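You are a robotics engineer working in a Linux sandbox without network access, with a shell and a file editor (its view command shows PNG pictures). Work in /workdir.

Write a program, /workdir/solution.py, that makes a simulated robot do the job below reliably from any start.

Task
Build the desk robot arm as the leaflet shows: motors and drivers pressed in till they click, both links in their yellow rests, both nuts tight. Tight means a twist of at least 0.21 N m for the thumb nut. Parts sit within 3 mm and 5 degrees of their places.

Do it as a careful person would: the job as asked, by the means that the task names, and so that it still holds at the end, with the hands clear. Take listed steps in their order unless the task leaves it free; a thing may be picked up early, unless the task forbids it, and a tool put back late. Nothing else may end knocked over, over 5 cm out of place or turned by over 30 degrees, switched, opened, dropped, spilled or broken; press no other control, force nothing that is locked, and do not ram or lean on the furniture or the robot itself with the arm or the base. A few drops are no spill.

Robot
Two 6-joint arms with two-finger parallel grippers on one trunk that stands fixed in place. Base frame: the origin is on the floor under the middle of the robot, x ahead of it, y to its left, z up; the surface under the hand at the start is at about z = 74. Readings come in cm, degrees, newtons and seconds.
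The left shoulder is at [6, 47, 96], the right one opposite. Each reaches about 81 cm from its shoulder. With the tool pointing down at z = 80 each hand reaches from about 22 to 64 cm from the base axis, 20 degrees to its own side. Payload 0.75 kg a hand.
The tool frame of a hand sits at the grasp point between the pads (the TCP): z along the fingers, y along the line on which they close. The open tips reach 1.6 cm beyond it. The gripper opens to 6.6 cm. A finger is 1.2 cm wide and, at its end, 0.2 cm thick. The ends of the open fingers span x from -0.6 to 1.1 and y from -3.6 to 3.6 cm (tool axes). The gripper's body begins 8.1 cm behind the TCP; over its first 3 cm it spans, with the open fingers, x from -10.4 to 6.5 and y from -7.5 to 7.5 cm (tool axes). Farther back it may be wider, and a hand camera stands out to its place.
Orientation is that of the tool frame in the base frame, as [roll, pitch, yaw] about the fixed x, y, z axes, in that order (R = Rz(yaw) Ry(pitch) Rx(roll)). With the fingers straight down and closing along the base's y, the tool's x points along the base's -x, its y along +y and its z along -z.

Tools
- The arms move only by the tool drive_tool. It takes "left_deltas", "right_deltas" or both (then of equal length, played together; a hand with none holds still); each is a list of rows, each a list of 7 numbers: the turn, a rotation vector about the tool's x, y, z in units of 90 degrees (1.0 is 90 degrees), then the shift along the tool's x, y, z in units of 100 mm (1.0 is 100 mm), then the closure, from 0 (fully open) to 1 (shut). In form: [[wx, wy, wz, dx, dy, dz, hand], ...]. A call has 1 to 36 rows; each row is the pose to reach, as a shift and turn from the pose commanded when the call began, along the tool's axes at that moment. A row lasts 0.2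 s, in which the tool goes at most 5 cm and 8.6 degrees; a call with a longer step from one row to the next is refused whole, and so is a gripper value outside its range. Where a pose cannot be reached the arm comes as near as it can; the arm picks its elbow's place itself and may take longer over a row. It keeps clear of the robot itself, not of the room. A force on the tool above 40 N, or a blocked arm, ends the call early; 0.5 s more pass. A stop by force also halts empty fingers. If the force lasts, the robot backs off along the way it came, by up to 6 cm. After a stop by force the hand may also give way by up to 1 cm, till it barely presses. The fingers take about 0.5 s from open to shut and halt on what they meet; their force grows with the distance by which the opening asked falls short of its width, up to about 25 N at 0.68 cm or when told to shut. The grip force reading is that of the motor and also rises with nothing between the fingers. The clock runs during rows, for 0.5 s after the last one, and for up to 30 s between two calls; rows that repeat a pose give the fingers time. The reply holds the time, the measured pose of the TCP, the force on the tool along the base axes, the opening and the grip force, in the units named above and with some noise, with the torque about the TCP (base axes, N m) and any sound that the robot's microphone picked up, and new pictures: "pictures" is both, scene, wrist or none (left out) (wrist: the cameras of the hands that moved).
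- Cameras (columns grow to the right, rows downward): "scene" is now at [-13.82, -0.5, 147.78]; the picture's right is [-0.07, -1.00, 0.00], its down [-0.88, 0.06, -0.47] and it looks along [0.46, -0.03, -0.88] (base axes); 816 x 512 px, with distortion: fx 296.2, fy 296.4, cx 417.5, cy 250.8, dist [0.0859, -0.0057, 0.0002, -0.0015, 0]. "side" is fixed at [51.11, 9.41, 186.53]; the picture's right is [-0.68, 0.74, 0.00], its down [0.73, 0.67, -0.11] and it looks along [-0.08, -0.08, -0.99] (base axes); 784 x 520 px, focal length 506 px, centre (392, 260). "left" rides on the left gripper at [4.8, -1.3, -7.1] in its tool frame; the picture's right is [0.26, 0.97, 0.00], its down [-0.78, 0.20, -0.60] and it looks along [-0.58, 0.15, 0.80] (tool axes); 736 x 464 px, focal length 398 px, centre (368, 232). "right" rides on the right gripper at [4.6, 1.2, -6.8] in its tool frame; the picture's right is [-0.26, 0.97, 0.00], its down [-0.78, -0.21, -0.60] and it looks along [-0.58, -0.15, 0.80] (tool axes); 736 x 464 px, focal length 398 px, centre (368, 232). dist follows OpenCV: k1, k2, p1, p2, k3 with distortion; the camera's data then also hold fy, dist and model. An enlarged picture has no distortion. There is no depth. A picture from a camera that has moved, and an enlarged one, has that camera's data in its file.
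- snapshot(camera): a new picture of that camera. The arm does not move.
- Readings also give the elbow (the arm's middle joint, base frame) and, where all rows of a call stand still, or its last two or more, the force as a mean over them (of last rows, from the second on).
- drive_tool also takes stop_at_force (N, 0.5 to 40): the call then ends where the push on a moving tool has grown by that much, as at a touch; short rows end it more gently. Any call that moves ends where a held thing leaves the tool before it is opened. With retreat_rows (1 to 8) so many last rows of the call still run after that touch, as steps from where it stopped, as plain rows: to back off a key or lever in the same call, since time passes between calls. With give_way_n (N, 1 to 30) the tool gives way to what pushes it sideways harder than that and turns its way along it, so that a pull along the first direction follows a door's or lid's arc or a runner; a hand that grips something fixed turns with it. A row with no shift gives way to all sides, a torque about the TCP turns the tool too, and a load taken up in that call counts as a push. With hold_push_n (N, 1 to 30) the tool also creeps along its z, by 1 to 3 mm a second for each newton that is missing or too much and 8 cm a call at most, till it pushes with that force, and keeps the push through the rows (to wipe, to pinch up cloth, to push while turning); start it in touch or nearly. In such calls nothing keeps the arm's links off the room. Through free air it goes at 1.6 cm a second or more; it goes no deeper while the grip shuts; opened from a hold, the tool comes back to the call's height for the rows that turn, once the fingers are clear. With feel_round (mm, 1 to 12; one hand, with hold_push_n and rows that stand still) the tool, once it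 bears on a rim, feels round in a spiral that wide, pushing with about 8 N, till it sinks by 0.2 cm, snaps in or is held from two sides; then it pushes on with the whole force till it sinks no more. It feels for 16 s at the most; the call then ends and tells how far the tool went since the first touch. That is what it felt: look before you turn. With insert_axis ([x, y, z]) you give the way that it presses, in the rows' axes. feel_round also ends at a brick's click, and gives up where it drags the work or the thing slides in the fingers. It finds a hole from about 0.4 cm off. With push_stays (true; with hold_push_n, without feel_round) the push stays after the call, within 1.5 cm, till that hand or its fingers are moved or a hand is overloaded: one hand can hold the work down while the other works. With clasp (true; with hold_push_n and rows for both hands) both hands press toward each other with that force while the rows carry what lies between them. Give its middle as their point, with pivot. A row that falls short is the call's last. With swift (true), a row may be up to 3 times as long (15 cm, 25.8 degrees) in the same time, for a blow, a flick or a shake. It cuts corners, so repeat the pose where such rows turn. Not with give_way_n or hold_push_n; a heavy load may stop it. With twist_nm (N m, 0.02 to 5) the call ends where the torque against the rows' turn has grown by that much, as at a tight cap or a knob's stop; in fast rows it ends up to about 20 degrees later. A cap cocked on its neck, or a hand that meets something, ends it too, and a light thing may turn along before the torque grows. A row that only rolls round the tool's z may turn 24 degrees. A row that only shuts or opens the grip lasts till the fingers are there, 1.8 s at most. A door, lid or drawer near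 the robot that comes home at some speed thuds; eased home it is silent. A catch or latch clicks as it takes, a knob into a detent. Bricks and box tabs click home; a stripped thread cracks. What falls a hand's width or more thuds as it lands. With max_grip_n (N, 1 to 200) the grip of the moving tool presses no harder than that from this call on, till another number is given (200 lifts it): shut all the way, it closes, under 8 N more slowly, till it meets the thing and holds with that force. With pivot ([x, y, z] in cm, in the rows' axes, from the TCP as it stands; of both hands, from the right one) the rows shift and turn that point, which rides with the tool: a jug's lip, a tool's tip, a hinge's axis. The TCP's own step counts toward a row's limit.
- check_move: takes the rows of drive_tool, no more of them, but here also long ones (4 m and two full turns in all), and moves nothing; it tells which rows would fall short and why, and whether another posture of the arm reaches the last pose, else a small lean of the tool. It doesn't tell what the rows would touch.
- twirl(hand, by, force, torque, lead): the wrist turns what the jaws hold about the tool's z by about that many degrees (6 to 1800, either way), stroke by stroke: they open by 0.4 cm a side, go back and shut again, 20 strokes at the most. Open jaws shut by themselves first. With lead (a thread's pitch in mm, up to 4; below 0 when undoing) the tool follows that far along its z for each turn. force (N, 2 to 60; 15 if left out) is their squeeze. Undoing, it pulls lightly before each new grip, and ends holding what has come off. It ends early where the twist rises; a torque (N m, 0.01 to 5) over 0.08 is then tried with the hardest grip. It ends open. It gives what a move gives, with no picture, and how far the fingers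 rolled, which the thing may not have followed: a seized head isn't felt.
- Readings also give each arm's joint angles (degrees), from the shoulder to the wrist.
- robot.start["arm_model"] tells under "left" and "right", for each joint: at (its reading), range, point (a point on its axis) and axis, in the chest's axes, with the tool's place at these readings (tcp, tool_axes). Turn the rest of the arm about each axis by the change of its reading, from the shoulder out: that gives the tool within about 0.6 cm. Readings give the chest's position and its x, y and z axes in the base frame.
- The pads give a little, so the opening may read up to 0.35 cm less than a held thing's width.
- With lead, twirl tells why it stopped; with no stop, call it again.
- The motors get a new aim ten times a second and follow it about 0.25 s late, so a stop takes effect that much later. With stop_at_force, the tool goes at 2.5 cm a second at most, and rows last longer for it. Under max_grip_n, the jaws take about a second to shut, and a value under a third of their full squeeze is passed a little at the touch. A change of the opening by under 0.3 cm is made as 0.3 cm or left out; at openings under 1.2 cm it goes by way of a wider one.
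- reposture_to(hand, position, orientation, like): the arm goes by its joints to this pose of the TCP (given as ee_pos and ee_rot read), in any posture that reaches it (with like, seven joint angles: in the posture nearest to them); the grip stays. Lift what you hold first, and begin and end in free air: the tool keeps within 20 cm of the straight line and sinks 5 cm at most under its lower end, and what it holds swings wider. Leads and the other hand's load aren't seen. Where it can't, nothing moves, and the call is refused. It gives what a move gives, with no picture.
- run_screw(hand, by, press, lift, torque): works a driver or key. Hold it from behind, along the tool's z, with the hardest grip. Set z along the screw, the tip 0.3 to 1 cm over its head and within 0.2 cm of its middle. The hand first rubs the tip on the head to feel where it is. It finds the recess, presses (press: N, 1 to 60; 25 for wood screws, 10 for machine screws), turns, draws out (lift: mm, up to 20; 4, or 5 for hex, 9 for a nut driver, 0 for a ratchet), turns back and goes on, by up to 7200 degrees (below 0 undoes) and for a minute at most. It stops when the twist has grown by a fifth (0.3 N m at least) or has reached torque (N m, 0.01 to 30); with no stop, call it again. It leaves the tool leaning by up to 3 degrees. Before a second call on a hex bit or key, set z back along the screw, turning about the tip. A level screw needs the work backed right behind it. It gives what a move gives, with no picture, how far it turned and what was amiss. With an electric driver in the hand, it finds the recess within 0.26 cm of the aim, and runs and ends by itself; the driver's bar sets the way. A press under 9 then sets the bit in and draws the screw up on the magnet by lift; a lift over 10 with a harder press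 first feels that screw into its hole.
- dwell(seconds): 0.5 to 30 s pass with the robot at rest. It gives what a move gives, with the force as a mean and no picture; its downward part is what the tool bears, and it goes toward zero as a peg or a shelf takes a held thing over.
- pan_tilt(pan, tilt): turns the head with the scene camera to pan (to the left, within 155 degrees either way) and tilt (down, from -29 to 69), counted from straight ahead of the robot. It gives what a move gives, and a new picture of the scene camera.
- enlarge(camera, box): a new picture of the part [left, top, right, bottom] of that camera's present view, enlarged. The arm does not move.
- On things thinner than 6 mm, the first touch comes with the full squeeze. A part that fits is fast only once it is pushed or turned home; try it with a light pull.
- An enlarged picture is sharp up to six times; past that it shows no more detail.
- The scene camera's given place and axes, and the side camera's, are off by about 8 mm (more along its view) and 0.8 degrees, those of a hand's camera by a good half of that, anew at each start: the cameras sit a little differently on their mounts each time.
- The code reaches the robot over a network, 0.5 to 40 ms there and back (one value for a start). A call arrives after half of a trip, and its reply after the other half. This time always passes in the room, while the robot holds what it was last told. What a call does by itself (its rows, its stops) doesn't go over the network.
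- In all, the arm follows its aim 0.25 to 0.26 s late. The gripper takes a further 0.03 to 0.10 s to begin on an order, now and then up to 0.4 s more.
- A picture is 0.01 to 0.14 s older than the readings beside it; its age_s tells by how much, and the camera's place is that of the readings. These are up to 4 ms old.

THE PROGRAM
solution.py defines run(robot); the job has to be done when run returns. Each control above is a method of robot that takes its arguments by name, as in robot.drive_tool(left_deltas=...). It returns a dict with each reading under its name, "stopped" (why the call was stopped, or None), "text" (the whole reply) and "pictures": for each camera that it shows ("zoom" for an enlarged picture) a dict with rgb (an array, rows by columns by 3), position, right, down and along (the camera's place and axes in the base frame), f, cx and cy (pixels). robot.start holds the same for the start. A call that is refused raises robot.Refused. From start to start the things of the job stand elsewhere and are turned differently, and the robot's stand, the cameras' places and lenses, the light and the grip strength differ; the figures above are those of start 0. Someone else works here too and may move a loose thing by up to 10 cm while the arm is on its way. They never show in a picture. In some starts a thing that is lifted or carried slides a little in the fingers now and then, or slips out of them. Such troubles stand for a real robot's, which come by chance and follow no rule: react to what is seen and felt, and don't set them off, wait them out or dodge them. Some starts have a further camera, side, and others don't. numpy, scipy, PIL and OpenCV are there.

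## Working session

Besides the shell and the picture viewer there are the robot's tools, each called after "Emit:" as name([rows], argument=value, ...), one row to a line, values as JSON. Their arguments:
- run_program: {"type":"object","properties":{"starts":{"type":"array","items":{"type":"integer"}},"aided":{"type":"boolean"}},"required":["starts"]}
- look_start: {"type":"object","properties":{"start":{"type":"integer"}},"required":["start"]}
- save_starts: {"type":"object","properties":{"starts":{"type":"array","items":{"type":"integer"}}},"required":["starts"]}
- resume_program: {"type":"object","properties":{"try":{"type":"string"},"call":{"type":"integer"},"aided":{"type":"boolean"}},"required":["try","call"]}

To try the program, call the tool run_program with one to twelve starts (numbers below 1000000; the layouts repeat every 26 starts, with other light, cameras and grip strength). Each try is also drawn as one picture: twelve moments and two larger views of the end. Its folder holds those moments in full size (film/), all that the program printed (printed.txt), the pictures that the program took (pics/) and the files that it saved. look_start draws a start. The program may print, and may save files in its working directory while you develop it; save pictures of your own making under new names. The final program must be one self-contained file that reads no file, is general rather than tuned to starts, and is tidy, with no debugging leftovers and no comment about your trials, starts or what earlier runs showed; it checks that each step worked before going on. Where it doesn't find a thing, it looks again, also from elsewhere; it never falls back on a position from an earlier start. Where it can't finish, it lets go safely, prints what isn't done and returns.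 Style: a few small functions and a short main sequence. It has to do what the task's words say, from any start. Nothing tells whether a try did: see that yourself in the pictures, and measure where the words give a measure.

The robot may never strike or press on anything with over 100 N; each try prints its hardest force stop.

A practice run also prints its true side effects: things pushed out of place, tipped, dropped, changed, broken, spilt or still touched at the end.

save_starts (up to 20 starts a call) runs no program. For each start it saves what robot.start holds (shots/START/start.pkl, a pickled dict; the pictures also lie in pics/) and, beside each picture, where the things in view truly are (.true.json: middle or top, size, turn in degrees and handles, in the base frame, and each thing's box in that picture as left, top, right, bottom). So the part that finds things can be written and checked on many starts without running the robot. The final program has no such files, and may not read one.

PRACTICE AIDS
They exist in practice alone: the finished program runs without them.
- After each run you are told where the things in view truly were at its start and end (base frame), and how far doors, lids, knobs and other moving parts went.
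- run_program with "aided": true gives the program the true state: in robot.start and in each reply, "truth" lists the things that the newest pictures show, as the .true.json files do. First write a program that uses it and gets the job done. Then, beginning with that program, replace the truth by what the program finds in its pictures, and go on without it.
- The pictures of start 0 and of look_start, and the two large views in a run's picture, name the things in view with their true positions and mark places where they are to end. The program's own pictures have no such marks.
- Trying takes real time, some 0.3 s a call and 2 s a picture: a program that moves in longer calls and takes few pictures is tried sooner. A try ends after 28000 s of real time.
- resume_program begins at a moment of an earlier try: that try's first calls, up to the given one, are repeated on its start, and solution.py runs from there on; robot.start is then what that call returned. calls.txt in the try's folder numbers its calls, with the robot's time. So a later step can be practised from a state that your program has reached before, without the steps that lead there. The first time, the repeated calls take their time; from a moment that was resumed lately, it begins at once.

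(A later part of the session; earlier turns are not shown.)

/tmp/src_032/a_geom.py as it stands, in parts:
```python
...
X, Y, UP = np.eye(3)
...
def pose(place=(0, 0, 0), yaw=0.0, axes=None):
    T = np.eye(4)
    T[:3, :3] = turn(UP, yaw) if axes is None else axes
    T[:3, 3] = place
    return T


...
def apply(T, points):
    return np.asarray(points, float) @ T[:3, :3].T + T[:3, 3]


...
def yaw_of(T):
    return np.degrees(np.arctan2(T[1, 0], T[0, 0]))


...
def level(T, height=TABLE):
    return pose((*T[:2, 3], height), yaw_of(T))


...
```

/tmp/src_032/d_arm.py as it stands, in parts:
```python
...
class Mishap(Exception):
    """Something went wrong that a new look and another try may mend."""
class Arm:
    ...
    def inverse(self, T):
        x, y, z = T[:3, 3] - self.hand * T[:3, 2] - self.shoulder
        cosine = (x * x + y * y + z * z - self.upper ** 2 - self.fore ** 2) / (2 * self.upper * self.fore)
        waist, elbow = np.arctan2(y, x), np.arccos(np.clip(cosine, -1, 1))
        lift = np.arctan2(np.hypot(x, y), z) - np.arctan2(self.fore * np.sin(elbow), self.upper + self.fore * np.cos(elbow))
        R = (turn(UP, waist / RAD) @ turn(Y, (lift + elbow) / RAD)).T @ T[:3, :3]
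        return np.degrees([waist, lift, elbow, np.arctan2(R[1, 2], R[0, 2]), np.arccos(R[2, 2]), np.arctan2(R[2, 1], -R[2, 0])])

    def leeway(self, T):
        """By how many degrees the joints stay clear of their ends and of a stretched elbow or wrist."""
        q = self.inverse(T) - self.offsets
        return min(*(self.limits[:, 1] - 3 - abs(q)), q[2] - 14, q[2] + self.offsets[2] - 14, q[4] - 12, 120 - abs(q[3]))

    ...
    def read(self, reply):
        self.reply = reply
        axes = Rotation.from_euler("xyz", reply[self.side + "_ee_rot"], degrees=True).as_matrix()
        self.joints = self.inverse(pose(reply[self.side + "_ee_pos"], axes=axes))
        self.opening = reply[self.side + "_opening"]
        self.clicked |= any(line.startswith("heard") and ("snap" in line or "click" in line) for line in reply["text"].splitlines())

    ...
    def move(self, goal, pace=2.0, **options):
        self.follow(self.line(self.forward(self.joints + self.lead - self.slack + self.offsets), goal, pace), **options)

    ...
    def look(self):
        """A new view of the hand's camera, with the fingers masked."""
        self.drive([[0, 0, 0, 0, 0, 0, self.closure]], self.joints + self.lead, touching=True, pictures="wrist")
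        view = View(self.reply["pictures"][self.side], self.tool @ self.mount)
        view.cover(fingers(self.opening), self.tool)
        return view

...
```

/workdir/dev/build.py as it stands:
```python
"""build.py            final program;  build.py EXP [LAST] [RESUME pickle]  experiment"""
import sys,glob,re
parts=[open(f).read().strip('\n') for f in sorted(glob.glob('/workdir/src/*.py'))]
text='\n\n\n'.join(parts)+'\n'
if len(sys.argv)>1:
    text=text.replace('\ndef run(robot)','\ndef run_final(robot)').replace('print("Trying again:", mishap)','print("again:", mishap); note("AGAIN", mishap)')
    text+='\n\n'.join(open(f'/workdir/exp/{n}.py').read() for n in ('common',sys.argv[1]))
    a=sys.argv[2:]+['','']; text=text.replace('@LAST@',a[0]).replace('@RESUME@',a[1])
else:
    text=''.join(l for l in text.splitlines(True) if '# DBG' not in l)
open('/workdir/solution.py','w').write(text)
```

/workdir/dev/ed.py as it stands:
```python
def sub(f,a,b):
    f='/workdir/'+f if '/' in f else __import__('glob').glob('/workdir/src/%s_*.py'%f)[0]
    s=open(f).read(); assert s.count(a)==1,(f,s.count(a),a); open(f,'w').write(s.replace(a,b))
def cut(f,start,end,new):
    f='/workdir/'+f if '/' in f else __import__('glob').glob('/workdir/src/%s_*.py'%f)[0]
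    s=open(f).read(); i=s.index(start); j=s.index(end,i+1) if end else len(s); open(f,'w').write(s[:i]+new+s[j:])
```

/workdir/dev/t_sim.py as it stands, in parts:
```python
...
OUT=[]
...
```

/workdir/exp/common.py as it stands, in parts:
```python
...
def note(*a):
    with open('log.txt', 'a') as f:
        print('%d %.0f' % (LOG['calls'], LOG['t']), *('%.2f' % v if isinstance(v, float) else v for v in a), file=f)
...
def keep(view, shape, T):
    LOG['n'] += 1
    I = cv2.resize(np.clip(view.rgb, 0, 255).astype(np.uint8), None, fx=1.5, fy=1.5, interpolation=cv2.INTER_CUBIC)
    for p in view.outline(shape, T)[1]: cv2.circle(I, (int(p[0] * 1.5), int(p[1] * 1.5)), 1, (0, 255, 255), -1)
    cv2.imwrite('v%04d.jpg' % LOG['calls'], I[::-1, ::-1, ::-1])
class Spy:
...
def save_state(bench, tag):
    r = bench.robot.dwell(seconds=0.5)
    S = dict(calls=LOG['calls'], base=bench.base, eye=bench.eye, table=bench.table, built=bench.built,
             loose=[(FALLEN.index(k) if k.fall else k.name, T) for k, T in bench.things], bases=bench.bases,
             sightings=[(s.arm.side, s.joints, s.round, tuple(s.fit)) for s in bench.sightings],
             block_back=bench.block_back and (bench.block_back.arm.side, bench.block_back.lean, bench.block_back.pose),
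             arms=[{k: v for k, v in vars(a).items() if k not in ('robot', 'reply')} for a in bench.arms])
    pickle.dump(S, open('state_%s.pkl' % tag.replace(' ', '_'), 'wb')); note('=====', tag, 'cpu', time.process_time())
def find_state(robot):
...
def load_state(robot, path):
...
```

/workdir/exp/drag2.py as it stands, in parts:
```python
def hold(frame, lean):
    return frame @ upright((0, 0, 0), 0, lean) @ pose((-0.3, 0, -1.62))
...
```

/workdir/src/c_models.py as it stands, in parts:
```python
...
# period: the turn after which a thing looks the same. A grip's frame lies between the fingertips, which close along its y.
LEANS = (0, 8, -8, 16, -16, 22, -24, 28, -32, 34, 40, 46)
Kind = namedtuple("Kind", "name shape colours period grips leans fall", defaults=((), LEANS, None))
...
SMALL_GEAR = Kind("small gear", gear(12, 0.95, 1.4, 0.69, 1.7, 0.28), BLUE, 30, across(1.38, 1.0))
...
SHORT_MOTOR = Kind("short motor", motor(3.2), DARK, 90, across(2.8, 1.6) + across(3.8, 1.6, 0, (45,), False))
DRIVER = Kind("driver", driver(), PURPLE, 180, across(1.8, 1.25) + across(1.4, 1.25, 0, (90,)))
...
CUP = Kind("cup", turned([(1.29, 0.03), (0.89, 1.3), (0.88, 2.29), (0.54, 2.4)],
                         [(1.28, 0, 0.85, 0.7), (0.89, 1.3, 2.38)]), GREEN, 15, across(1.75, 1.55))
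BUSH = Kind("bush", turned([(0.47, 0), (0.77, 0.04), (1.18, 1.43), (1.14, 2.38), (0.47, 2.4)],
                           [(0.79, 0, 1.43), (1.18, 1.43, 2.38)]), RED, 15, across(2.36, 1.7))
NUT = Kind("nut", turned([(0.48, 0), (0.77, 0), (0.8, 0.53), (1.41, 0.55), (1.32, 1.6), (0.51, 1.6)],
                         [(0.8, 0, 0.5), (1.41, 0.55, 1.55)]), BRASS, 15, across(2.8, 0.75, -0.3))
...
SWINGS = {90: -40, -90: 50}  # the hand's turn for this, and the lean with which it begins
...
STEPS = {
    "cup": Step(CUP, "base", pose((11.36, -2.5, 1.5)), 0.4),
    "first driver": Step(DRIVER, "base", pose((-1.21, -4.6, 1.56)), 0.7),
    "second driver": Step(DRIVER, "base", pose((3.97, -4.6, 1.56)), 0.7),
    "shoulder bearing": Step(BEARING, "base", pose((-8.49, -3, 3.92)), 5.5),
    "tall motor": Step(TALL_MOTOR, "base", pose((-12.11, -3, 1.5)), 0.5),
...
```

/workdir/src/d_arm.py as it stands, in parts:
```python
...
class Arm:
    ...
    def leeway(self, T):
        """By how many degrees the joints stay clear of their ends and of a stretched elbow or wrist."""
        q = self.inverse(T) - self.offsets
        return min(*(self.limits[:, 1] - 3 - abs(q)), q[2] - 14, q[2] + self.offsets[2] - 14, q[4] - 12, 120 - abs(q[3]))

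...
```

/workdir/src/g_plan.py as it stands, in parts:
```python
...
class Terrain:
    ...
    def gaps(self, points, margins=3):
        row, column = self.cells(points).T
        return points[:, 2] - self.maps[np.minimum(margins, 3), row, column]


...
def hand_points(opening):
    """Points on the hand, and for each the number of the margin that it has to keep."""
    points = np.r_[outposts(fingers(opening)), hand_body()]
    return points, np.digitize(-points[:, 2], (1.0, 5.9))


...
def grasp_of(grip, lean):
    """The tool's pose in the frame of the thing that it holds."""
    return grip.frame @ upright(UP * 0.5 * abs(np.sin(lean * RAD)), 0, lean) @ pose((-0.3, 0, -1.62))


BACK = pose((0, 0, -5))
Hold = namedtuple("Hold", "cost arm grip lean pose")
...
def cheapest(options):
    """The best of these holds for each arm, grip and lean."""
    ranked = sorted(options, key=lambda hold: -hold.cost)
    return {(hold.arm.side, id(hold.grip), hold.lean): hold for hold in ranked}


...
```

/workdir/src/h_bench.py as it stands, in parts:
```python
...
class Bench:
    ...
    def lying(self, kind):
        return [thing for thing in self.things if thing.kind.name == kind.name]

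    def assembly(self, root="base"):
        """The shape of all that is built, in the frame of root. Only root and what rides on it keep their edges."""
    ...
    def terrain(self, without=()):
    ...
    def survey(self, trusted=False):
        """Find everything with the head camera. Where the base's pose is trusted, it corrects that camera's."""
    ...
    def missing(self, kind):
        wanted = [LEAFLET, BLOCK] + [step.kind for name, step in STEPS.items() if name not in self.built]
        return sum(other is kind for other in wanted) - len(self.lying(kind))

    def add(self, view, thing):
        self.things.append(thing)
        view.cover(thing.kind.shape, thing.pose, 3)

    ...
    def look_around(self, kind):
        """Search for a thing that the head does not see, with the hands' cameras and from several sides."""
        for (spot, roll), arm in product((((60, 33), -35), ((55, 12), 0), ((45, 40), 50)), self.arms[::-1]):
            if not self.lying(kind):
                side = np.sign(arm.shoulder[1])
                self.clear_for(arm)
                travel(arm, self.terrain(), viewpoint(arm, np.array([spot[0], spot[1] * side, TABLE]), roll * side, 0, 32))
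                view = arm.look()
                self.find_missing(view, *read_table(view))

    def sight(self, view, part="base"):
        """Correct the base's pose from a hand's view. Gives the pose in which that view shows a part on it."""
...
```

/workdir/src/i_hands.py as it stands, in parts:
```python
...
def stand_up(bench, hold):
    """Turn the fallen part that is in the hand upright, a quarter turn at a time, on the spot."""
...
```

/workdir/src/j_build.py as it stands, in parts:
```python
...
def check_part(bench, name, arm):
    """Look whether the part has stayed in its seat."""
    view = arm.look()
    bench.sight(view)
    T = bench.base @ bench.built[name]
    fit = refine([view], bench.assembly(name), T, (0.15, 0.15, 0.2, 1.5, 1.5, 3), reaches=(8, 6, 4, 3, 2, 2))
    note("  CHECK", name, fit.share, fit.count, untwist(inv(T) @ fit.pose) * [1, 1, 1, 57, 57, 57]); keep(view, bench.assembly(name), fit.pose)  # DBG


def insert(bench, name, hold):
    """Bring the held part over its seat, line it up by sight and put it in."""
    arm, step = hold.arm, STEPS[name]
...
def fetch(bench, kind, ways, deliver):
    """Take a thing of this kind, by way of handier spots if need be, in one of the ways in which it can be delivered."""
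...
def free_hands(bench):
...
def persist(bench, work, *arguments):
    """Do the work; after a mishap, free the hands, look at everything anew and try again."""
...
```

```bash
cd /workdir; cat /tmp/t3.py | tail -30; cat dev/lib.py; ls runs | tail -20; ls runs/*/layout.pkl | sed 's/.*_start//; s/\/.*//' | sort -n | uniq | tr '\n' ' '
```

```text
src=open('/workdir/dev/t_sim.py').read()
exec(src.replace("except Mishap as m: OUT.append('FAIL '+str(m))","""except Mishap as m:
        OUT.append('FAIL '+str(m)); print([(k.name,T[:2,3].round(),round(yaw_of(T))) for k,T in B.things])
        for th in B.lying(STEPS[name].kind): print({k:(round(h.cost),h.grip.width) for k,h in ways_to_take(B.terrain(),B.arms,th).items()})
        print({k:(round(h.cost),h.grip.width) for k,h in ways_to_give(B,name).items()})"""))
import glob,pickle,json,sys,os,time
for f in sorted(glob.glob('/workdir/src/*.py')): exec(compile(open(f).read(),f,'exec'))
np.set_printoptions(precision=2,suppress=True,linewidth=200)
from PIL import Image
class Fake:
    def __init__(s,n): s.start=pickle.load(open(f'/workdir/shots/{n}/start.pkl','rb'))
def overlay(view,shape,T,k=3,crop=True,R=2,flip=True):
    pts,uv,n=view.outline(shape,T)
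    I=cv2.resize(np.clip(view.rgb,0,255).astype(np.uint8),None,fx=k,fy=k,interpolation=cv2.INTER_CUBIC)
    if len(uv)==0: return I[:200,:200]
    off,f=view.nearest_edges(uv,n,R)
    for p,g in zip(uv,f&(abs(off)<1)): cv2.circle(I,(int(p[0]*k-.5),int(p[1]*k-.5)),1,(0,255,255) if g else (255,0,255),-1)
    if crop:
        m=8 if crop is True else crop
        a=np.maximum((uv.min(0)-m)*k,0).astype(int); b=((uv.max(0)+m)*k).astype(int); I=I[a[1]:b[1],a[0]:b[0]]
    return np.ascontiguousarray(I[::-1,::-1]) if flip else I
def tile(ims,cols=2,out='/tmp/m.png',size=None,labels=None):
    if size: ims=[cv2.resize(i,None,fx=min(size[0]/i.shape[1],size[1]/i.shape[0]),fy=min(size[0]/i.shape[1],size[1]/i.shape[0]),interpolation=cv2.INTER_AREA) for i in ims]
    w=max(i.shape[1] for i in ims); h=max(i.shape[0] for i in ims); M=np.zeros((h*((len(ims)+cols-1)//cols),w*cols,3),np.uint8)
    for k,i in enumerate(ims):
        M[k//cols*h:k//cols*h+i.shape[0],k%cols*w:k%cols*w+i.shape[1]]=i
        if labels: cv2.putText(M,str(labels[k]),(k%cols*w+3,k//cols*h+14),0,0.45,(255,255,0),1)
    Image.fromarray(M).save(out)
def stitch0(tiles):
    f,size,c=1150,(2100,900),np.array([1050,420.])
    out=np.zeros((size[1],size[0],3),np.uint8)
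    for t in tiles:
        k=f/t['f']; M=np.array([[k,0,c[0]-k*t['cx']+(k-1)/2],[0,k,c[1]-k*t['cy']+(k-1)/2]])
        cv2.warpAffine(np.asarray(t['rgb']),M,size,out,cv2.INTER_CUBIC,cv2.BORDER_TRANSPARENT)
    return View(dict(rgb=out,f=f,cx=c[0],cy=c[1]),camera_pose(tiles[0]))
def note(*a): pass
def keep(*a): pass
def load_pic(p):
    d=json.load(open(p[:-4]+'.json')); d['rgb']=np.asarray(Image.open(p).convert('RGB')); return d
def survey_view(run,k=0):
    return stitch0([load_pic(p) for p in sorted(glob.glob(f'/workdir/runs/{run}/pics/*_zoom.png'))[6*k:6*k+6]])
026_start9
027_start10
027_start11
027_start12
027_start14
027_start18
027_start20
027_start24
027_start8
028_start11
028_start14
029_start11
030_start11
031_start11
032_start13
032_start15
032_start16
032_start17
032_start19
032_start22
0 1 2 3 4 5 6 7 8 9 10 11 12 13 14 15 16 17 18 19 20 22 24 
```

```bash
cd /workdir; cat > /tmp/t3b.py <<'E'
src=open('/workdir/dev/t_sim.py').read()
exec(src.replace("except Mishap as m: OUT.append('FAIL '+str(m))","""except Mishap as m:
        OUT.append('FAIL '+str(m)); print([(k.name,T[:2,3].round(1),round(yaw_of(T))) for k,T in B.things])
        ter=B.terrain()
        for th in B.lying(STEPS[name].kind):
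          for arm in B.arms:
            for gi,grip in enumerate(th.kind.grips):
              points,margins=hand_points(grip.width+2.2)
              for lean in (28,34,40,46,52,58):
                for yaw in (0,180):
                  tool=th.pose@pose(yaw=yaw)@grasp_of(grip,lean)
                  lw=[arm.leeway(t) for t in (tool,tool@BACK,pose(UP*1.2)@tool)]
                  if lw[0]>-15:
                    g=ter.gaps(apply(tool,points),margins); i=g.argmin()
                    print(arm.side,gi,lean,yaw,np.round(lw),arm.inverse(tool).round(),'gap',g.min().round(2),points[i],apply(tool,points[i]))
"""))
E
time python3 /tmp/t3b.py 3
```

```text
[('upper link', array([34.8, 48.1]), -66), ('forearm link', array([ 68.6, -27.9]), -167), ('bush', array([44.9, 22.7]), -3), ('nut', array([ 31.9, -20.1]), -7), ('nut', array([52. , 27.8]), 3), ('driver', array([64.9,  3.1]), 44), ('small gear', array([50.3, 34.3]), 1), ('large gear', array([36.2, 25.6]), -6), ('large gear', array([ 37.3, -46.5]), -4), ('tall motor', array([46.4, 40.3]), -42), ('bearing', array([66.1, 25.4]), 3), ('leaflet', array([74.3,  7.2]), 9), ('small gear', array([ 39., -24.]), 30), ('short motor', array([ 51., -21.]), 30), ('bearing', array([ 33., -39.]), 15), ('block', array([ 60., -45.]), 0), ('rod', array([ 60., -45.]), 0)]
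left 0 28 0 [-14. -14. -14.] [-44.  91.   0.  28.  88. -89.] gap 1.13 [0.8  2.17 1.62] [63.13  4.39 75.25]
left 0 28 180 [-14. -14. -14.] [-29.  91.   0. -27.  97. 106.] gap -1.9 [ 7.2  1.6 -6. ] [73.03  8.67 78.97]
left 0 34 0 [-14. -14. -14.] [-46.  92.   0.  34.  88. -91.] gap 1.13 [0.8  2.17 1.62] [63.14  4.41 75.25]
left 0 34 180 [-14. -14. -14.] [-28.  92.   0. -32.  99. 106.] gap -2.88 [ 7.2  1.6 -6. ] [73.25  8.88 77.98]
left 0 40 0 [-15. -14. -14.] [-47.  93.   0.  40.  88. -93.] gap 1.13 [0.8  2.17 1.62] [63.17  4.43 75.25]
left 0 40 180 [-15. -14. -14.] [-27.  93.   0. -38. 100. 107.] gap -4.12 [  7.2   3.2 -12.5] [77.52 10.76 81.95]
left 1 28 0 [-14. -14. -14.] [ -38.   91.    0.    4.  117. -171.] gap 1.13 [ 0.8  -1.97  1.62] [66.66  4.17 75.25]
left 1 28 180 [-14. -14. -14.] [-35.  91.   0.  -6.  61.  13.] gap 1.13 [0.8  1.97 1.62] [66.05  4.8  75.25]
left 1 34 0 [-14. -14. -14.] [ -38.   92.    0.    5.  122. -170.] gap -1.08 [ 7.2  -3.2  -8.17] [74.99 -2.74 79.78]
left 1 34 180 [-14.   2. -14.] [-35.  92.   0.  -8.  55.  14.] gap 1.13 [0.8  1.97 1.62] [66.07  4.78 75.25]
left 1 40 0 [-14. -14. -14.] [ -38.   92.    0.    6.  127. -170.] gap -2.23 [ 7.2  -3.2  -8.17] [75.26 -3.01 78.63]
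left 1 40 180 [-9.  8. -7.] [-34.  87.  13. -12.  41.  18.] gap 1.13 [0.8  1.97 1.62] [66.09  4.76 75.25]
left 1 46 180 [-2.  8. -1.] [-34.  81.  29. -20.  26.  26.] gap 1.13 [0.8  1.97 1.62] [66.12  4.74 75.25]
left 1 52 180 [-0. -0.  2.] [-34.  78.  38. -38.  16.  44.] gap 0.41 [ 7.2  3.2 -6. ] [60.15 12.74 74.89]
left 1 58 180 [-1.  1. -1.] [-34.  77.  43. -80.  11.  86.] gap -0.63 [ 7.2  3.2 -6. ] [60.25 12.65 73.85]
right 0 28 0 [-14. -14. -14.] [40. 91.  0.  2. 61. -4.] gap 1.13 [0.8  2.17 1.62] [63.13  4.39 75.25]
right 0 28 180 [-14. -14. -14.] [ 41.  91.   0.  -2. 117. 177.] gap -1.9 [ 7.2  1.6 -6. ] [73.03  8.67 78.97]
right 0 34 0 [-14. -14. -14.] [40. 92.  0.  3. 54. -5.] gap 1.13 [0.8  2.17 1.62] [63.14  4.41 75.25]
right 0 34 180 [-14. -14. -14.] [ 41.  92.   0.  -2. 122. 177.] gap -2.88 [ 7.2  1.6 -6. ] [73.25  8.88 77.98]
right 0 40 180 [-14. -14. -14.] [ 41.  92.   0.  -2. 128. 176.] gap -4.12 [  7.2   3.2 -12.5] [77.52 10.76 81.95]
right 0 46 180 [-15. -14. -14.] [ 41.  93.   0.  -3. 133. 176.] gap -6.1 [  4.5   5.  -24. ] [83.81 14.3  90.38]
right 0 58 0 [-11.  -8.  -9.] [ 39.  90.  17.  14.  16. -16.] gap -0.62 [ 7.2  3.2 -6. ] [55.42 -1.56 73.86]
right 1 28 0 [-14. -14. -14.] [  33.   91.    0.   28.   94. -100.] gap 1.13 [ 0.8  -1.97  1.62] [66.66  4.17 75.25]
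right 1 28 180 [-14. -14. -14.] [ 48.  91.   0. -28.  91.  94.] gap 1.13 [0.8  1.97 1.62] [66.05  4.8  75.25]
right 1 34 0 [-14. -14. -14.] [  32.   92.    0.   33.   95. -101.] gap -1.08 [ 7.2  -3.2  -8.17] [74.99 -2.74 79.78]
right 1 34 180 [-14. -14. -14.] [ 49.  92.   0. -34.  92.  95.] gap 1.13 [0.8  1.97 1.62] [66.07  4.78 75.25]
right 1 40 0 [-14. -14. -14.] [  30.   93.    0.   39.   96. -102.] gap -2.23 [ 7.2  -3.2  -8.17] [75.26 -3.01 78.63]
right 1 40 180 [-14. -14. -14.] [ 50.  93.   0. -40.  92.  97.] gap 1.13 [0.8  1.97 1.62] [66.09  4.76 75.25]
3 [cup>36,-30 r0] [driver>33,33 l0] [small g>39,-24 r0] [short m>51,-21 r0] [bearing>33,-39 r0] drag2 r8/95 l0/52 [block>60,-45 r24] FAIL there is no way to fetch the driver 18s
real	0m18.744s
user	0m30.956s
sys	0m0.132s
```

```bash
cd /workdir; cat > /tmp/o.py <<'E'
exec(open('/workdir/dev/lib.py').read())
for p in sorted(glob.glob('runs/0[23]*/state_ready.pkl')):
    try:
        S=pickle.load(open(p,'rb')); print(p[5:17],[a['offsets'].round(1) for a in S['arms']], S['arms'][0]['shoulder'])
    except Exception as e: pass
print(S['arms'][0]['limits'])
for s in range(26):
    th={}
    for f in glob.glob(f'shots/{s}/pics/*.true.json'):
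        for t in json.load(open(f))['things']: th[(t['name'],tuple(np.round(t.get('centre',t.get('top')),0)))]=t
    d=sorted(((min(np.hypot(t['centre'][0]-6,t['centre'][1]-y) for y in (47,-47)),t['name']) for t in th.values() if 'centre' in t and 'leaf' not in t['name']),reverse=True)
    print(s,[(round(a),b) for a,b in d[:4]])
E
python3 /tmp/o.py
```

```text
021_start0/s [array([-0.1, -0.1,  0.2, -0.6,  0.7,  1.6]), array([ 0.2,  0.5, -0.6, -0.8,  2.5, -0.2])] [ 6. 47. 96.]
021_start1/s [array([ 2.1, -0.1, -0.3, -4.4,  0.1,  1.5]), array([ 0.4,  0.2, -0.3, -0.4, -2.2, -0.1])] [ 6. 47. 96.]
021_start10/ [array([ 0.2,  0. ,  0.1, -0.9, -1.2, -0.6]), array([ 1. ,  0.1, -0.2, -2.1, -1.3, -2.1])] [ 6. 47. 96.]
021_start7/s [array([ 1.9, -0.2, -0.1, -5.1, -0.6,  1.9]), array([-0.8,  0.2, -0.3,  1.5,  0.3,  1.6])] [ 6. 47. 96.]
027_start10/ [array([ 0.2,  0. ,  0.1, -0.9, -1.2, -0.6]), array([ 0.9,  0.1, -0.2, -2.1, -1.3, -2.1])] [ 6. 47. 96.]
027_start11/ [array([-0.1, -0.1,  0.2, -0.6, -0.5,  1.3]), array([-1.2, -0.1, -0.1,  2.2,  1.1, -1. ])] [ 6. 47. 96.]
027_start12/ [array([ 1.4, -0. ,  0.1, -3.4, -0.1,  1.3]), array([ 1.1,  0.1, -0.4, -2.5, -1.4,  1.7])] [ 6. 47. 96.]
027_start14/ [array([ 0. ,  0.1, -0.4, -1.8, -0.1,  2.4]), array([-1.5, -0.5,  0.5,  1.5,  2.4,  1.2])] [ 6. 47. 96.]
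027_start18/ [array([ 0.3, -0.1, -0.1, -3.5, -2.2, -1.4]), array([-1. ,  0.3, -0.9, -0.5,  4.4,  4.8])] [ 6. 47. 96.]
027_start20/ [array([-1. ,  0.3, -0.4,  0.8, -1.9,  3.2]), array([-2.1, -0. ,  0.1,  3.6,  2.3, -1.3])] [ 6. 47. 96.]
027_start24/ [array([-0.2,  0.3, -0.1,  0.1, -0.2, -4.8]), array([ 0.4,  0.1,  0.1, -0.9, -0.3, -3.6])] [ 6. 47. 96.]
027_start8/s [array([-0.5,  0.2, -0.2,  0.8, -0.5, -1.4]), array([-0.2, -0. ,  0.1,  0.9, -1.1,  3.6])] [ 6. 47. 96.]
032_start13/ [array([ 0.7,  0.1, -0. , -0.8,  0.5, -1.2]), array([ 0.1,  0. ,  0.1,  0.5, -1.5, -2. ])] [ 6. 47. 96.]
032_start15/ [array([ 0.6, -0.1,  0.1, -2.2, -1.6, -1.2]), array([-0.8,  0.1, -0.1,  1.1, -0.1, -3. ])] [ 6. 47. 96.]
032_start16/ [array([ 0. ,  0.1, -0.1, -1.1, -1.7, -3.9]), array([ 1.1,  0.2, -0.3, -3.7, -0.8, -1.1])] [ 6. 47. 96.]
032_start17/ [array([ 0.8,  0. , -0.3, -3.9, -0.3, -1.4]), array([-1.3, -0.2,  0.5,  1. ,  1.8, -2.9])] [ 6. 47. 96.]
032_start19/ [array([ 0.3, -0. ,  0.3,  0.1,  1.3, -1.1]), array([-0.9,  0.1, -0.6,  3. ,  1.9, -4.7])] [ 6. 47. 96.]
032_start22/ [array([ 2.4,  0.1, -0.4, -2.6,  4.3, -2. ]), array([ 1.2,  0.4, -0.9,  0.2, -1.9, -1.4])] [ 6. 47. 96.]
[[-175.    175.  ]
 [ -92.78   81.22]
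 [  -9.22  166.78]
 [-175.    175.  ]
 [-105.    126.  ]
 [-175.    175.  ]]
0 [(65, 'upper arm link'), (64, 'arm base'), (61, 'thumb nut'), (56, 'ball bearing')]
1 [(69, 'ball bearing'), (69, 'arm base'), (62, 'upper arm link'), (61, 'tall motor')]
2 [(70, 'tall motor'), (66, 'forearm link'), (62, 'lift rod'), (60, 'arm base')]
3 [(73, 'motor driver'), (65, 'arm base'), (63, 'ball bearing'), (60, 'forearm link')]
4 [(65, 'arm base'), (54, 'upper arm link'), (53, 'lift rod'), (53, 'suction cup')]
5 [(66, 'forearm link'), (65, 'arm base'), (61, 'short motor'), (53, 'lift rod')]
6 [(66, 'motor driver'), (60, 'small gear'), (59, 'upper arm link'), (58, 'forearm link')]
7 [(61, 'arm base'), (58, 'lift rod'), (57, 'upper arm link'), (54, 'forearm link')]
8 [(63, 'small gear'), (62, 'short motor'), (60, 'small gear'), (56, 'ball bearing')]
9 [(59, 'arm base'), (58, 'short motor'), (57, 'lift rod'), (56, 'large gear')]
10 [(65, 'ball bearing'), (61, 'ball bearing'), (59, 'arm base'), (57, 'tall motor')]
11 [(63, 'short motor'), (62, 'ball bearing'), (58, 'upper arm link'), (58, 'arm base')]
12 [(67, 'short motor'), (65, 'thumb nut'), (65, 'arm base'), (61, 'forearm link')]
13 [(67, 'small gear'), (67, 'arm base'), (64, 'short motor'), (63, 'lift rod')]
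14 [(72, 'ball bearing'), (66, 'large gear'), (61, 'arm base'), (59, 'small gear')]
15 [(67, 'suction cup'), (62, 'forearm link'), (59, 'tall motor'), (53, 'ball bearing')]
16 [(71, 'guide bush'), (69, 'upper arm link'), (65, 'arm base'), (63, 'ball bearing')]
17 [(68, 'ball bearing'), (65, 'ball bearing'), (59, 'short motor'), (58, 'upper arm link')]
18 [(71, 'short motor'), (61, 'arm base'), (57, 'motor driver'), (53, 'guide bush')]
19 [(71, 'small gear'), (58, 'guide bush'), (57, 'arm base'), (56, 'lift rod')]
20 [(69, 'large gear'), (66, 'arm base'), (58, 'short motor'), (52, 'upper arm link')]
21 [(72, 'motor driver'), (62, 'arm base'), (61, 'guide bush'), (60, 'thumb nut')]
22 [(69, 'ball bearing'), (65, 'lift rod'), (63, 'thumb nut'), (62, 'arm base')]
23 [(63, 'arm base'), (56, 'ball bearing'), (54, 'thumb nut'), (52, 'small gear')]
24 [(73, 'forearm link'), (66, 'arm base'), (61, 'short motor'), (58, 'tall motor')]
25 [(67, 'ball bearing'), (67, 'short motor'), (65, 'motor driver'), (63, 'small gear')]
```

```bash
cd /workdir; grep -h -B4 "AGAIN" runs/027_*/log.txt runs/032_*/log.txt | grep -v "land\|HOP\|base 0" | cut -c1-170 | grep -B3 -i "slip\|swung\|where it was" | head -80; grep "=====" runs/032_start13/log.txt | head -6
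```

```text
77 112 shift to [ 33. -30.]
77 112 take driver right 0 [28.09  2.61]
81 120   seen 0.09 95 [-1.32 -0.95  0.    0.04  0.03 -2.53]
81 120 AGAIN the driver is not where it was
--
856 990     stroke 135.31 [34.15  6.23 85.  ] 2.58 False
864 1004     stroke 135.04 [34.06  6.25 85.05] 2.58 False
870 1013    STOP drive_tool stopped in row 4 (left hand): the held thing left the tool
870 1013 AGAIN the nut slipped out of the fingers
--
192 285 ===== cup cpu 46.75
192 285 take cup right 8 [ 36.47 -28.41]
196 291   seen 0.00 92 [ 0.    0.    0.   -0.01 -0.    0.  ]
196 291 AGAIN the cup is not where it was
--
1466 1567   load 0.73 63 [-0.06 -0.02  0.02  0.16 14.82  0.58]
1466 1567   part short motor 0.46 45 [ 0.    0.    0.   -0.01  0.   -0.01]
1470 1573   load 0.67 64 [-0.01  0.    0.    0.14  0.86 -0.  ]
1475 1579 AGAIN the elbow small gear has swung round in the fingers
--
1855 1982 ===== rod cpu 113.43
1855 1982 take rod right 0 [ 45.14 -50.79]
1859 1988   seen 0.38 116 [-0.09 -0.58  0.07  0.36 -0.24  0.  ]
1859 1988 AGAIN the rod is not where it was
1867 1991 survey [36.92 -2.58] -91.24 []
1867 1991 take rod right 0 [ 44.91 -50.64]
1871 2001   seen 0.42 116 [ 0.14 -0.69  0.06  0.41 -0.28  0.  ]
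1871 2001 AGAIN the rod is not where it was
1879 2004 survey [36.92 -2.58] -91.23 []
1879 2004 take rod right 0 [ 44.92 -50.65]
1883 2014   seen 0.34 116 [ 0.1  -0.75  0.05  0.15 -0.2   0.  ]
1883 2014 AGAIN the rod is not where it was
1891 2017 survey [36.92 -2.58] -91.24 []
1891 2017 take rod right 0 [ 44.92 -50.63]
1895 2027   seen 0.33 114 [ 0.12 -0.78  0.07  0.05 -0.17  0.  ]
1895 2027 AGAIN the rod is not where it was
1903 2030 survey [36.92 -2.58] -91.23 []
1903 2030 take rod right 0 [ 44.91 -50.64]
1907 2040   seen 0.38 117 [ 0.13 -0.76  0.05  0.11 -0.18  0.  ]
1907 2040 AGAIN the rod is not where it was
--
669 745   seen 0.71 133 [-0.04 -0.05 -0.02 -0.08 -0.18 -1.09]
681 762   load 0.51 111 [-0.15  0.02 -0.14  0.16  6.05 -0.57]
687 774   load 0.64 107 [ 0.15  0.02  0.1  -0.17 -5.4   0.86]
692 779 AGAIN the base is not where it was
--
850 1002   seen 0.78 86 [-0.03 -0.04 -0.04 -0.07 -0.17 -0.1 ]
853 1004   seen 0.78 88 [ 0.02  0.02 -0.05 -0.08 -0.23  0.02]
859 1013    STOP drive_tool stopped in row 14 (left hand): the held thing left the tool
859 1013 AGAIN the upper link slipped out of the fingers
--
987 1306   seen 0.78 88 [ 0.05 -0.48  0.01 -0.05  0.13 -0.18]
990 1309   seen 0.77 86 [-0.02  0.01 -0.03 -0.09 -0.22 -0.04]
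995 1316    STOP drive_tool stopped in row 14 (left hand): the held thing left the tool
995 1316 AGAIN the upper link slipped out of the fingers
--
76 112 shift to [ 36. -30.]
76 112 take small gear right 0 [30.24 -2.7 ]
82 125   seen 0.00 112 [ 0.    0.    0.    0.04 -0.01 -0.  ]
82 125 AGAIN the small gear is not where it was
--
1229 1366   load 0.65 62 [ -0.03   0.03  -0.05   0.07 -14.68   0.16]
1229 1366   part upper link 0.72 203 [ 0.   -0.    0.    0.01  0.01  0.01]
1234 1372   load 0.79 62 [-0.01  0.01  0.04  0.17 -1.75  0.24]
1239 1378 AGAIN the forearm link has swung round in the fingers
--
1680 1880     stroke 135.03 [39.94 -3.62 88.22] 2.59 False
1688 1893     stroke 134.59 [39.93 -3.5  88.54] 2.57 False
1694 1902    STOP drive_tool stopped in row 4 (right hand): the torque grew by the amount asked
1694 1902 AGAIN the nut slipped out of the fingers
--
344 456   seen 0.65 101 [-0.05 -0.01 -0.05  0.14  0.02 -0.02]
352 466   load 0.65 60 [-0.1   0.03 -0.04  0.08 16.36 -0.66]
357 474   load 0.68 56 [  0.05   0.     0.03  -0.02 -16.83   0.2 ]
362 482 AGAIN the first driver has swung round in the fingers
--
413 532   PROBE first driver left kin [0.05 0.01 0.62] seen [ 0.19 -0.02  0.55] tilt 0.37 ahead [0.36 0.16]
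417 536   load 0.74 53 [-0.04 -0.    0.08  0.07 -1.69 -0.01]
422 544   load 0.72 54 [ 0.01  0.   -0.02  0.03 -0.14  0.1 ]
427 549 AGAIN the first driver has swung round in the fingers
46 84 ===== ready cpu 18.08
149 248 ===== near cpu 40.20
180 310 ===== cup cpu 53.51
229 373 ===== first driver cpu 55.80
285 427 ===== second driver cpu 57.16
318 470 ===== shoulder bearing cpu 57.96
```

```bash
cd /workdir; grep -h "CHECK" runs/032_*/log.txt | awk '{n=$4; i=5; while ($i !~ /^[0-9]/) {n=n"_"$i; i++}; s=""; for(j=i;j<=NF;j++) s=s" "$j; print n, s}' | sort | cut -c1-100
```

```text
bush  0.73 78 [-0. -0.01 0.01 -0.12 0.05 -0. ]
bush  0.79 77 [ 0.03 -0.08 0.19 0.08 -0.01 0. ]
bush  0.81 77 [ 0.06 -0.02 0.18 0.2 -0.12 0. ]
bush  0.86 78 [ 0.08 0.02 0.09 0.03 -0.22 -0. ]
bush  0.92 76 [-0.07 -0.04 0.22 -0.03 -0.01 -0. ]
cup  0.86 76 [ 0.06 -0.14 0.07 0.61 0.64 0. ]
cup  0.89 76 [ 0. -0. 0.04 0.6 0.37 -0. ]
cup  0.89 79 [ 0.06 -0.04 0.04 0.89 0.87 0. ]
cup  0.91 77 [ 0.01 -0.02 0.05 0.16 0.42 0. ]
cup  0.91 79 [ 0. -0.01 0.1 0.52 0.79 0. ]
elbow_bearing  0.71 119 [-0.01 -0.04 0.1 0.2 0.45 -0. ]
elbow_bearing  0.71 121 [ 0.03 -0.1 0.09 -0.25 0.83 0. ]
elbow_bearing  0.72 120 [ 0.03 -0.01 0.06 0.1 -0.64 -0. ]
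elbow_bearing  0.80 123 [ 0.01 -0.14 0.02 -0.03 0.27 -0. ]
elbow_bearing  0.89 123 [-0.03 -0.1 0.02 0.04 0.08 0. ]
elbow_large_gear  0.60 201 [ 0.01 0.02 -0.02 -0.24 -0.09 2.7 ]
elbow_large_gear  0.85 203 [-0.04 0.01 -0.01 -0.46 -0.02 -0.73]
elbow_large_gear  0.88 203 [-0. -0.01 -0.03 -0.18 0.27 2.54]
elbow_large_gear  0.88 208 [-0.01 0.01 -0.01 -0.05 0.23 -3.54]
elbow_large_gear  0.92 207 [ 0.02 -0.03 -0.03 -0.24 0.08 1.34]
elbow_nut  0.93 84 [ 0.01 -0.11 -0.2 -0.75 0.56 -0. ]
elbow_nut  0.94 85 [ 0.05 -0.1 -0.2 0.02 0.06 -0. ]
elbow_nut  0.96 84 [ 0.01 -0.12 -0.21 -0.42 0.31 0. ]
elbow_nut  0.98 84 [ 0.04 -0.08 -0.18 -0.33 0.31 -0. ]
elbow_nut  0.98 84 [-0.07 -0.03 -0.19 -0.01 0.38 -0. ]
elbow_small_gear  0.71 126 [ 0.05 0.03 -0.01 -0.33 -0.99 0.83]
elbow_small_gear  0.80 128 [ 0.06 0.01 0.04 0.19 -0.6 -0.19]
elbow_small_gear  0.83 129 [ 0.01 0.01 0.08 0.62 -0.15 -0.31]
elbow_small_gear  0.84 126 [-0.03 0.06 0.05 0.48 -0.2 0.4 ]
elbow_small_gear  0.88 128 [ 0.01 0.01 0.04 0.64 -0.23 -0.75]
first_driver  0.92 96 [-0.1 0.02 -0.1 0.46 1.26 -0.66]
first_driver  0.96 96 [-0.04 0.02 -0.03 0.62 0.55 -0.06]
first_driver  0.96 98 [ 0.01 0.08 -0.07 1. -0.07 -0.16]
first_driver  0.96 98 [-0. 0.05 -0.05 0.58 0.07 -0.45]
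first_driver  0.97 98 [-0.01 0.04 -0.08 0.19 -0.07 -0.18]
forearm_link  0.66 77 [ 0.04 -0.02 0.05 0.37 -0.23 -0.58]
forearm_link  0.78 89 [ 0.05 -0.03 0.04 -0.37 -0.58 0.21]
forearm_link  0.79 87 [ 0.01 0.05 0.02 0.37 -0.04 -0.29]
forearm_link  0.81 88 [ 0.1 -0.04 0.04 -1.68 -0.59 0. ]
forearm_link  0.90 129 [-0.06 0.01 -0.04 0.83 0.29 -0.17]
rod  0.84 61 [-0.03 -0.04 0.09 -0.17 0.21 -0. ]
rod  0.98 56 [ 0.05 -0. 0.2 0.07 0.01 -0. ]
rod  0.98 56 [-0.01 -0.04 0.22 -0.72 0.07 -0. ]
rod  0.98 57 [-0.03 0.02 0.23 0.17 -0.14 -0. ]
rod  1.00 56 [-0. 0.05 0.22 -0.01 -0.41 -0. ]
second_driver  0.92 96 [-0.05 0.02 -0.22 0.48 0.22 0.19]
second_driver  0.93 97 [ 0.1 0.03 -0.09 0.39 -1.13 0.19]
second_driver  0.94 98 [ 0.1 0.02 -0.08 0.5 -1.37 0.06]
second_driver  0.96 98 [ 0.1 0.01 -0.11 0.19 -1.21 -0.01]
second_driver  0.98 97 [ 0.07 0.02 -0.04 0.03 -0.98 0.23]
short_motor  0.65 135 [ 0.06 -0.17 0.06 -1.89 -0.47 0.25]
short_motor  0.66 129 [-0.06 -0.18 -0.07 -2.19 -0.26 -1.15]
short_motor  0.69 135 [ 0.08 -0.09 0.22 -1.03 -0.38 -2.58]
short_motor  0.76 121 [ 0.05 0.15 -0.24 1.39 0.41 0.61]
short_motor  0.77 122 [ 0.02 -0.08 0.05 -0.86 -0.66 0.02]
shoulder_bearing  0.72 119 [ 0.03 0.02 -0.08 -0.97 0.02 -0. ]
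shoulder_bearing  0.74 119 [ 0. -0.02 0.03 0.45 0.48 -0. ]
shoulder_bearing  0.76 119 [-0.06 -0.04 0.14 0.02 0.02 0. ]
shoulder_bearing  0.77 119 [-0.06 -0.02 0.11 0.06 0.64 0. ]
shoulder_bearing  0.77 120 [-0. -0.05 0.15 -0.3 0.59 0. ]
shoulder_large_gear  0.52 199 [ 0.02 -0.01 -0.01 0.06 -0.11 2.07]
shoulder_large_gear  0.54 183 [ 0.06 -0.01 -0.01 0.3 0.18 -2.66]
shoulder_large_gear  0.82 194 [-0.03 -0.01 0.1 -0.03 0.11 -0.17]
shoulder_large_gear  0.86 193 [ 0.07 0.03 0.01 0.25 -0.09 2.17]
shoulder_large_gear  0.90 197 [ 0.08 0.01 -0.01 0.03 -0.04 -2.41]
shoulder_nut  0.56 84 [ 0.03 0.06 -0.25 -0.76 0.49 -0. ]
shoulder_nut  0.73 84 [-0.05 -0.1 0.33 0.61 -0.4 -0. ]
shoulder_nut  0.86 84 [ 0.04 -0.03 -0.12 0.41 -0.57 -0. ]
shoulder_nut  0.87 85 [ 0.06 0.05 -0.09 0.87 -0.36 0. ]
shoulder_nut  0.92 84 [ 0.07 -0.01 -0.12 0.23 -1.08 -0. ]
shoulder_small_gear  0.76 130 [ 0. -0.01 -0. 0.26 -0.54 -0.47]
shoulder_small_gear  0.82 130 [-0.01 -0. -0. 0.01 -0.13 0.12]
shoulder_small_gear  0.89 123 [-0.06 0.06 -0.17 0.4 0.04 -1.12]
shoulder_small_gear  0.89 126 [-0.02 0.02 -0.02 0.55 0.38 0.57]
shoulder_small_gear  0.90 124 [-0.01 0.02 -0.04 0.47 0.41 -0.27]
tall_motor  0.71 139 [ 0.06 -0.01 -0.02 -0.12 -0.88 0.55]
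tall_motor  0.75 122 [ 0.03 0.03 -0.12 0.24 0.06 0.66]
tall_motor  0.82 135 [ 0.05 -0.02 -0.05 -0.2 -0.58 0.3 ]
tall_motor  0.84 117 [ 0.06 0.03 -0.11 0.19 -0.4 -0.22]
tall_motor  0.87 135 [-0.1 -0.06 -0.05 -0.73 1.26 -0.17]
upper_link  0.69 278 [-0.04 0.02 0.09 -0.14 0.59 -0.15]
upper_link  0.69 326 [-0.07 -0.03 0.14 -0.31 0.61 0.02]
upper_link  0.71 269 [ 0.03 0. 0.05 -0.35 0.42 -0.17]
upper_link  0.71 270 [ 0.03 -0.02 0.04 -0.16 0.23 0.08]
upper_link  0.74 298 [-0.04 -0.03 0.09 -0.26 0.92 0.11]
```

```bash
cd /workdir; grep -l "upper link slipped" runs/*/log.txt; for f in $(grep -l "upper link slipped" runs/*/log.txt); do echo $f; grep -A12 -B6 "upper link slipped" $f | cut -c1-150; done; grep -B8 -A10 "slipped" runs/032_start19/log.txt | cut -c1-150
```

```text
runs/027_start12/log.txt
runs/027_start12/log.txt
841 970   load 0.79 81 [ 0.03  0.04  0.01 -0.08  0.42  0.54]
846 975 shift to [51.  24.8]
846 975 take upper link left 0 [60.02 45.27]
850 1002   seen 0.78 86 [-0.03 -0.04 -0.04 -0.07 -0.17 -0.1 ]
853 1004   seen 0.78 88 [ 0.02  0.02 -0.05 -0.08 -0.23  0.02]
859 1013    STOP drive_tool stopped in row 14 (left hand): the held thing left the tool
859 1013 AGAIN the upper link slipped out of the fingers
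870 1022 survey [37.61 -2.24] 89.45 []
870 1022 shift to [60. 45.]
870 1022 take upper link left 0 [52.12 25.34]
874 1058   seen 0.79 90 [ 0.27 -0.13 -0.01 -0.   -0.12  0.03]
877 1060   seen 0.77 88 [-0.06 -0.   -0.01 -0.02 -0.32  0.01]
885 1069   load 0.78 80 [ 0.01  0.04 -0.01 -0.08  0.43  0.21]
890 1075 shift to [51.  24.8]
890 1075 take upper link left 0 [60.64 44.84]
894 1103   seen 0.79 86 [ 0.01 -0.08 -0.06 -0.05 -0.17 -0.42]
897 1105   seen 0.77 90 [-0.02  0.03 -0.02 -0.08 -0.24 -0.01]
905 1114   load 0.77 79 [-0.    0.04 -0.02  0.06 -0.01  0.65]
910 1120 shift to [60. 45.]
--
983 1271 survey [37.61 -2.24] 89.45 []
983 1271 shift to [51.  24.8]
983 1271 take upper link left 0 [60.41 44.18]
987 1306   seen 0.78 88 [ 0.05 -0.48  0.01 -0.05  0.13 -0.18]
990 1309   seen 0.77 86 [-0.02  0.01 -0.03 -0.09 -0.22 -0.04]
995 1316    STOP drive_tool stopped in row 14 (left hand): the held thing left the tool
995 1316 AGAIN the upper link slipped out of the fingers
1006 1325 survey [37.61 -2.24] 89.45 []
1006 1325 shift to [62.2 36. ]
1006 1325 take upper link left 0 [52.83 26.59]
1011 1361   seen 0.82 258 [ 0.29 -0.11 -0.07 -0.08 -0.28 -0.01]
1014 1364   seen 0.79 217 [-0.02 -0.01  0.06 -0.23 -0.18 -0.09]
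1025 1374   load 0.66 143 [ 0.02  0.05 -0.02  0.62  4.21 -0.36]
1030 1380 shift to [63. 51.]
1030 1380 take upper link left 0 [62.48 36.22]
1035 1414   seen 0.78 86 [ 0.09  0.16 -0.07 -0.05 -0.19 -1.01]
1038 1417   seen 0.80 88 [-0.05  0.   -0.05 -0.04 -0.29  0.05]
1045 1424   load 0.76 79 [0.06 0.04 0.01 0.03 0.3  0.1 ]
1050 1430 shift to [63. 42.]
569 736   PLACE [ 0.01 -0.01  0.04] 0.16
574 741   base 0.74 688 [-0.01  0.   -0.  ]
574 741   CHECK shoulder large gear 0.82 194 [-0.03 -0.01  0.1  -0.03  0.11 -0.17]
575 742 ===== shoulder nut cpu 69.62
575 742 take nut left 0 [29.84 21.13]
578 746   seen 0.81 84 [ 0.04  0.04 -0.12  0.04 -0.05 -0.  ]
580 748   seen 0.71 84 [-0.02  0.01  0.03  0.03 -0.03 -0.  ]
586 755    STOP drive_tool stopped in row 5 (left hand): the held thing left the tool
586 755 AGAIN the nut slipped out of the fingers
597 763 survey [36.75 -2.42] -89.40 []
597 763 take nut left 0 [25.73 15.96]
601 776   seen 0.40 85 [-0.24 -0.17 -0.02 -0.01 -0.04  0.  ]
601 776 AGAIN the nut is not where it was
610 786 survey [36.75 -2.42] -89.40 []
610 786 take nut left 0 [25.74 15.96]
614 799   seen 0.37 84 [-0.23 -0.15 -0.01 -0.02 -0.04  0.  ]
614 799 AGAIN the nut is not where it was
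623 808 survey [36.75 -2.42] -89.40 []
623 808 take nut left 0 [25.73 15.96]
```

```bash
cd /workdir; cat > /tmp/e.py <<'E'
exec(open('/workdir/dev/ed.py').read())
sub('d','self.limits[:, 1] - 3 - abs(q)','self.limits[:, 1] - 2 - abs(q)')
sub('c','34, 40, 46)','34, 40, 46, 51)')
sub('j','''keep(view, bench.assembly(name), fit.pose)  # DBG
''','''keep(view, bench.assembly(name), fit.pose)  # DBG
    if fit.share < 0.33:
        del bench.built[name]
        raise Mishap(f"the {name} has not stayed in its seat")
''')
sub('j','''    view = arm.look()
    bench.sight(view)
    T = bench.base @ bench.built[name]''','''    view = arm.look()
    with suppress(Mishap):
        bench.sight(view)
    T = bench.base @ bench.built[name]''')
E
python3 /tmp/e.py; cat > exp/fall.py <<'E'
def tip(bench, kind, h):
    grip = kind.grips[0]._replace(swing=90)
    turns = cheapest(Hold(0, arm, grip, -40, None) for arm in bench.arms)
    def deliver(hold):
        arm = hold.arm; T = level(arm.tool @ arm.load.pose)
        arm.move(pose(UP * h) @ T @ grasp_of(grip, -40))
        arm.move(pose(UP * h) @ T @ grasp_of(grip, 50))
        arm.load = None; arm.grip(6.6); arm.move(arm.tool @ BACK); note('DROPPED', kind.name, T[:2, 3])
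    fetch(bench, kind, lambda: turns, deliver)
    bench.doubtful.add(kind.name); bench.survey()
def stand(bench, kind):
    for _ in range(4):
        states = [thing.kind for thing in bench.lying(kind) if thing.kind.fall]
        note('STATES', kind.name, [s.fall.angle for s in states], bench.missing(kind))
        if not states: return
        turns = cheapest(Hold(0, arm, grip, SWINGS[grip.swing], None) for arm in bench.arms for grip in states[0].grips if grip.swing)
        fetch(bench, states[0], lambda: turns, lambda hold: stand_up(bench, hold))
def run(robot):
    robot = Spy(robot)
    bench = load_state(robot, find_state(robot))
    for kind, h in ((NUT, 3), (BUSH, 3), (DRIVER, 3), (SMALL_GEAR, 3), (CUP, 3), (SHORT_MOTOR, 1.5)):
        try:
            tip(bench, kind, h)
            persist(bench, stand, kind)
        except Mishap as m:
            note('FAILED', kind.name, m); free_hands(bench); bench.survey()
    save_state(bench, 'x')
E
python3 dev/build.py fall x; python3 dev/t_sim.py 3; sed -n 178,183p runs/032_start13/calls.txt | cut -c1-120
```

```text
3 [cup>36,-30 r0] [driver>33,33 l0] [small g>39,-24 r0] [short m>51,-21 r0] [bearing>33,-39 r0] drag2 r8/95 l0/52 [driver>57,36 l51] l8/43 r8/37 l0/80 l0/67 l0/79 l0/70 l0/70 l16/47 r0/42 r16/75 r0/39 r0/46 r0/46 [bush>51,21 l0] l22/24 r0/82 29s
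178 306.4 s enlarge
179 306.4 s enlarge
180 310.4 s dwell
181 312.6 s drive_tool
182 316.6 s drive_tool
183 317.3 s drive_tool
```

Emit:
resume_program(try="032_start13", call=180)

```text
start 13: the program ran to its end; ended at 946 s after 476 calls; force stops 0; side effects: none; picture: runs/033_start13/film.png
truly, at the start (base frame, cm): arm base middle [55.4, -2.0, 78.7], turned -110.0 degrees; upper arm link middle [56.8, 27.3, 78.0], turned -102.0 degrees; forearm link middle [56.1, -32.0, 75.0], turned -113.0 degrees; ball bearing middle [44.1, 31.8, 74.4], turned 138.0 degrees; large gear middle [48.9, 22.8, 74.9], turned -82.0 degrees; small gear middle [71.4, 30.7, 74.8], turned -110.0 degrees; ball bearing middle [39.2, -16.0, 74.4], turned -15.0 degrees; large gear middle [46.0, -31.0, 74.9], turned 161.0 degrees; small gear middle [34.0, -10.4, 74.8], turned 58.0 degrees; suction cup middle [41.8, 18.0, 75.2], turned -32.0 degrees; guide bush middle [33.2, 23.9, 75.2], turned 85.0 degrees; lift rod middle [68.7, -38.1, 80.2], turned -81.0 degrees; tall motor middle [31.8, 8.8, 77.1], turned -117.0 degrees; short motor middle [68.3, -30.3, 76.4], turned -177.0 degrees; thumb nut middle [56.4, 38.8, 74.8], turned 0.0 degrees; motor driver middle [40.1, -4.2, 75.2], turned -89.0 degrees
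truly, at the end (base frame, cm): arm base middle [37.2, -1.8, 78.7], turned -92.0 degrees; upper arm link middle [56.8, 27.3, 78.0], turned -102.0 degrees; forearm link middle [56.1, -32.0, 75.0], turned -113.0 degrees; ball bearing middle [44.1, 31.8, 74.4], turned 138.0 degrees; large gear middle [48.9, 22.8, 74.9], turned -82.0 degrees; small gear middle [71.4, 30.7, 74.8], turned -110.0 degrees; ball bearing middle [32.5, -24.4, 74.4], turned -28.0 degrees; large gear middle [46.0, -31.0, 74.9], turned 161.0 degrees; small gear middle [34.5, -28.6, 74.8], turned 27.0 degrees; suction cup middle [34.6, 23.5, 75.2], turned -20.0 degrees; guide bush middle [47.2, 31.6, 75.1], turned 24.0 degrees; lift rod middle [56.6, -51.4, 80.2], turned -90.0 degrees; tall motor middle [33.0, 32.8, 77.1], turned -120.0 degrees; short motor middle [39.1, -48.4, 76.4], turned 30.0 degrees; thumb nut middle [53.0, 45.6, 74.8], turned 176.0 degrees; motor driver middle [41.5, -24.3, 75.2], turned -151.0 degrees
resume (np.float64(2.8), -94, '/workdir/runs/032_start13/state_cup.pkl')
again: there is no way to fetch the bush
again: there is no way to fetch the bush
again: there is no way to fetch the bush
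again: there is no way to fetch the bush
again: there is no way to fetch the bush
```

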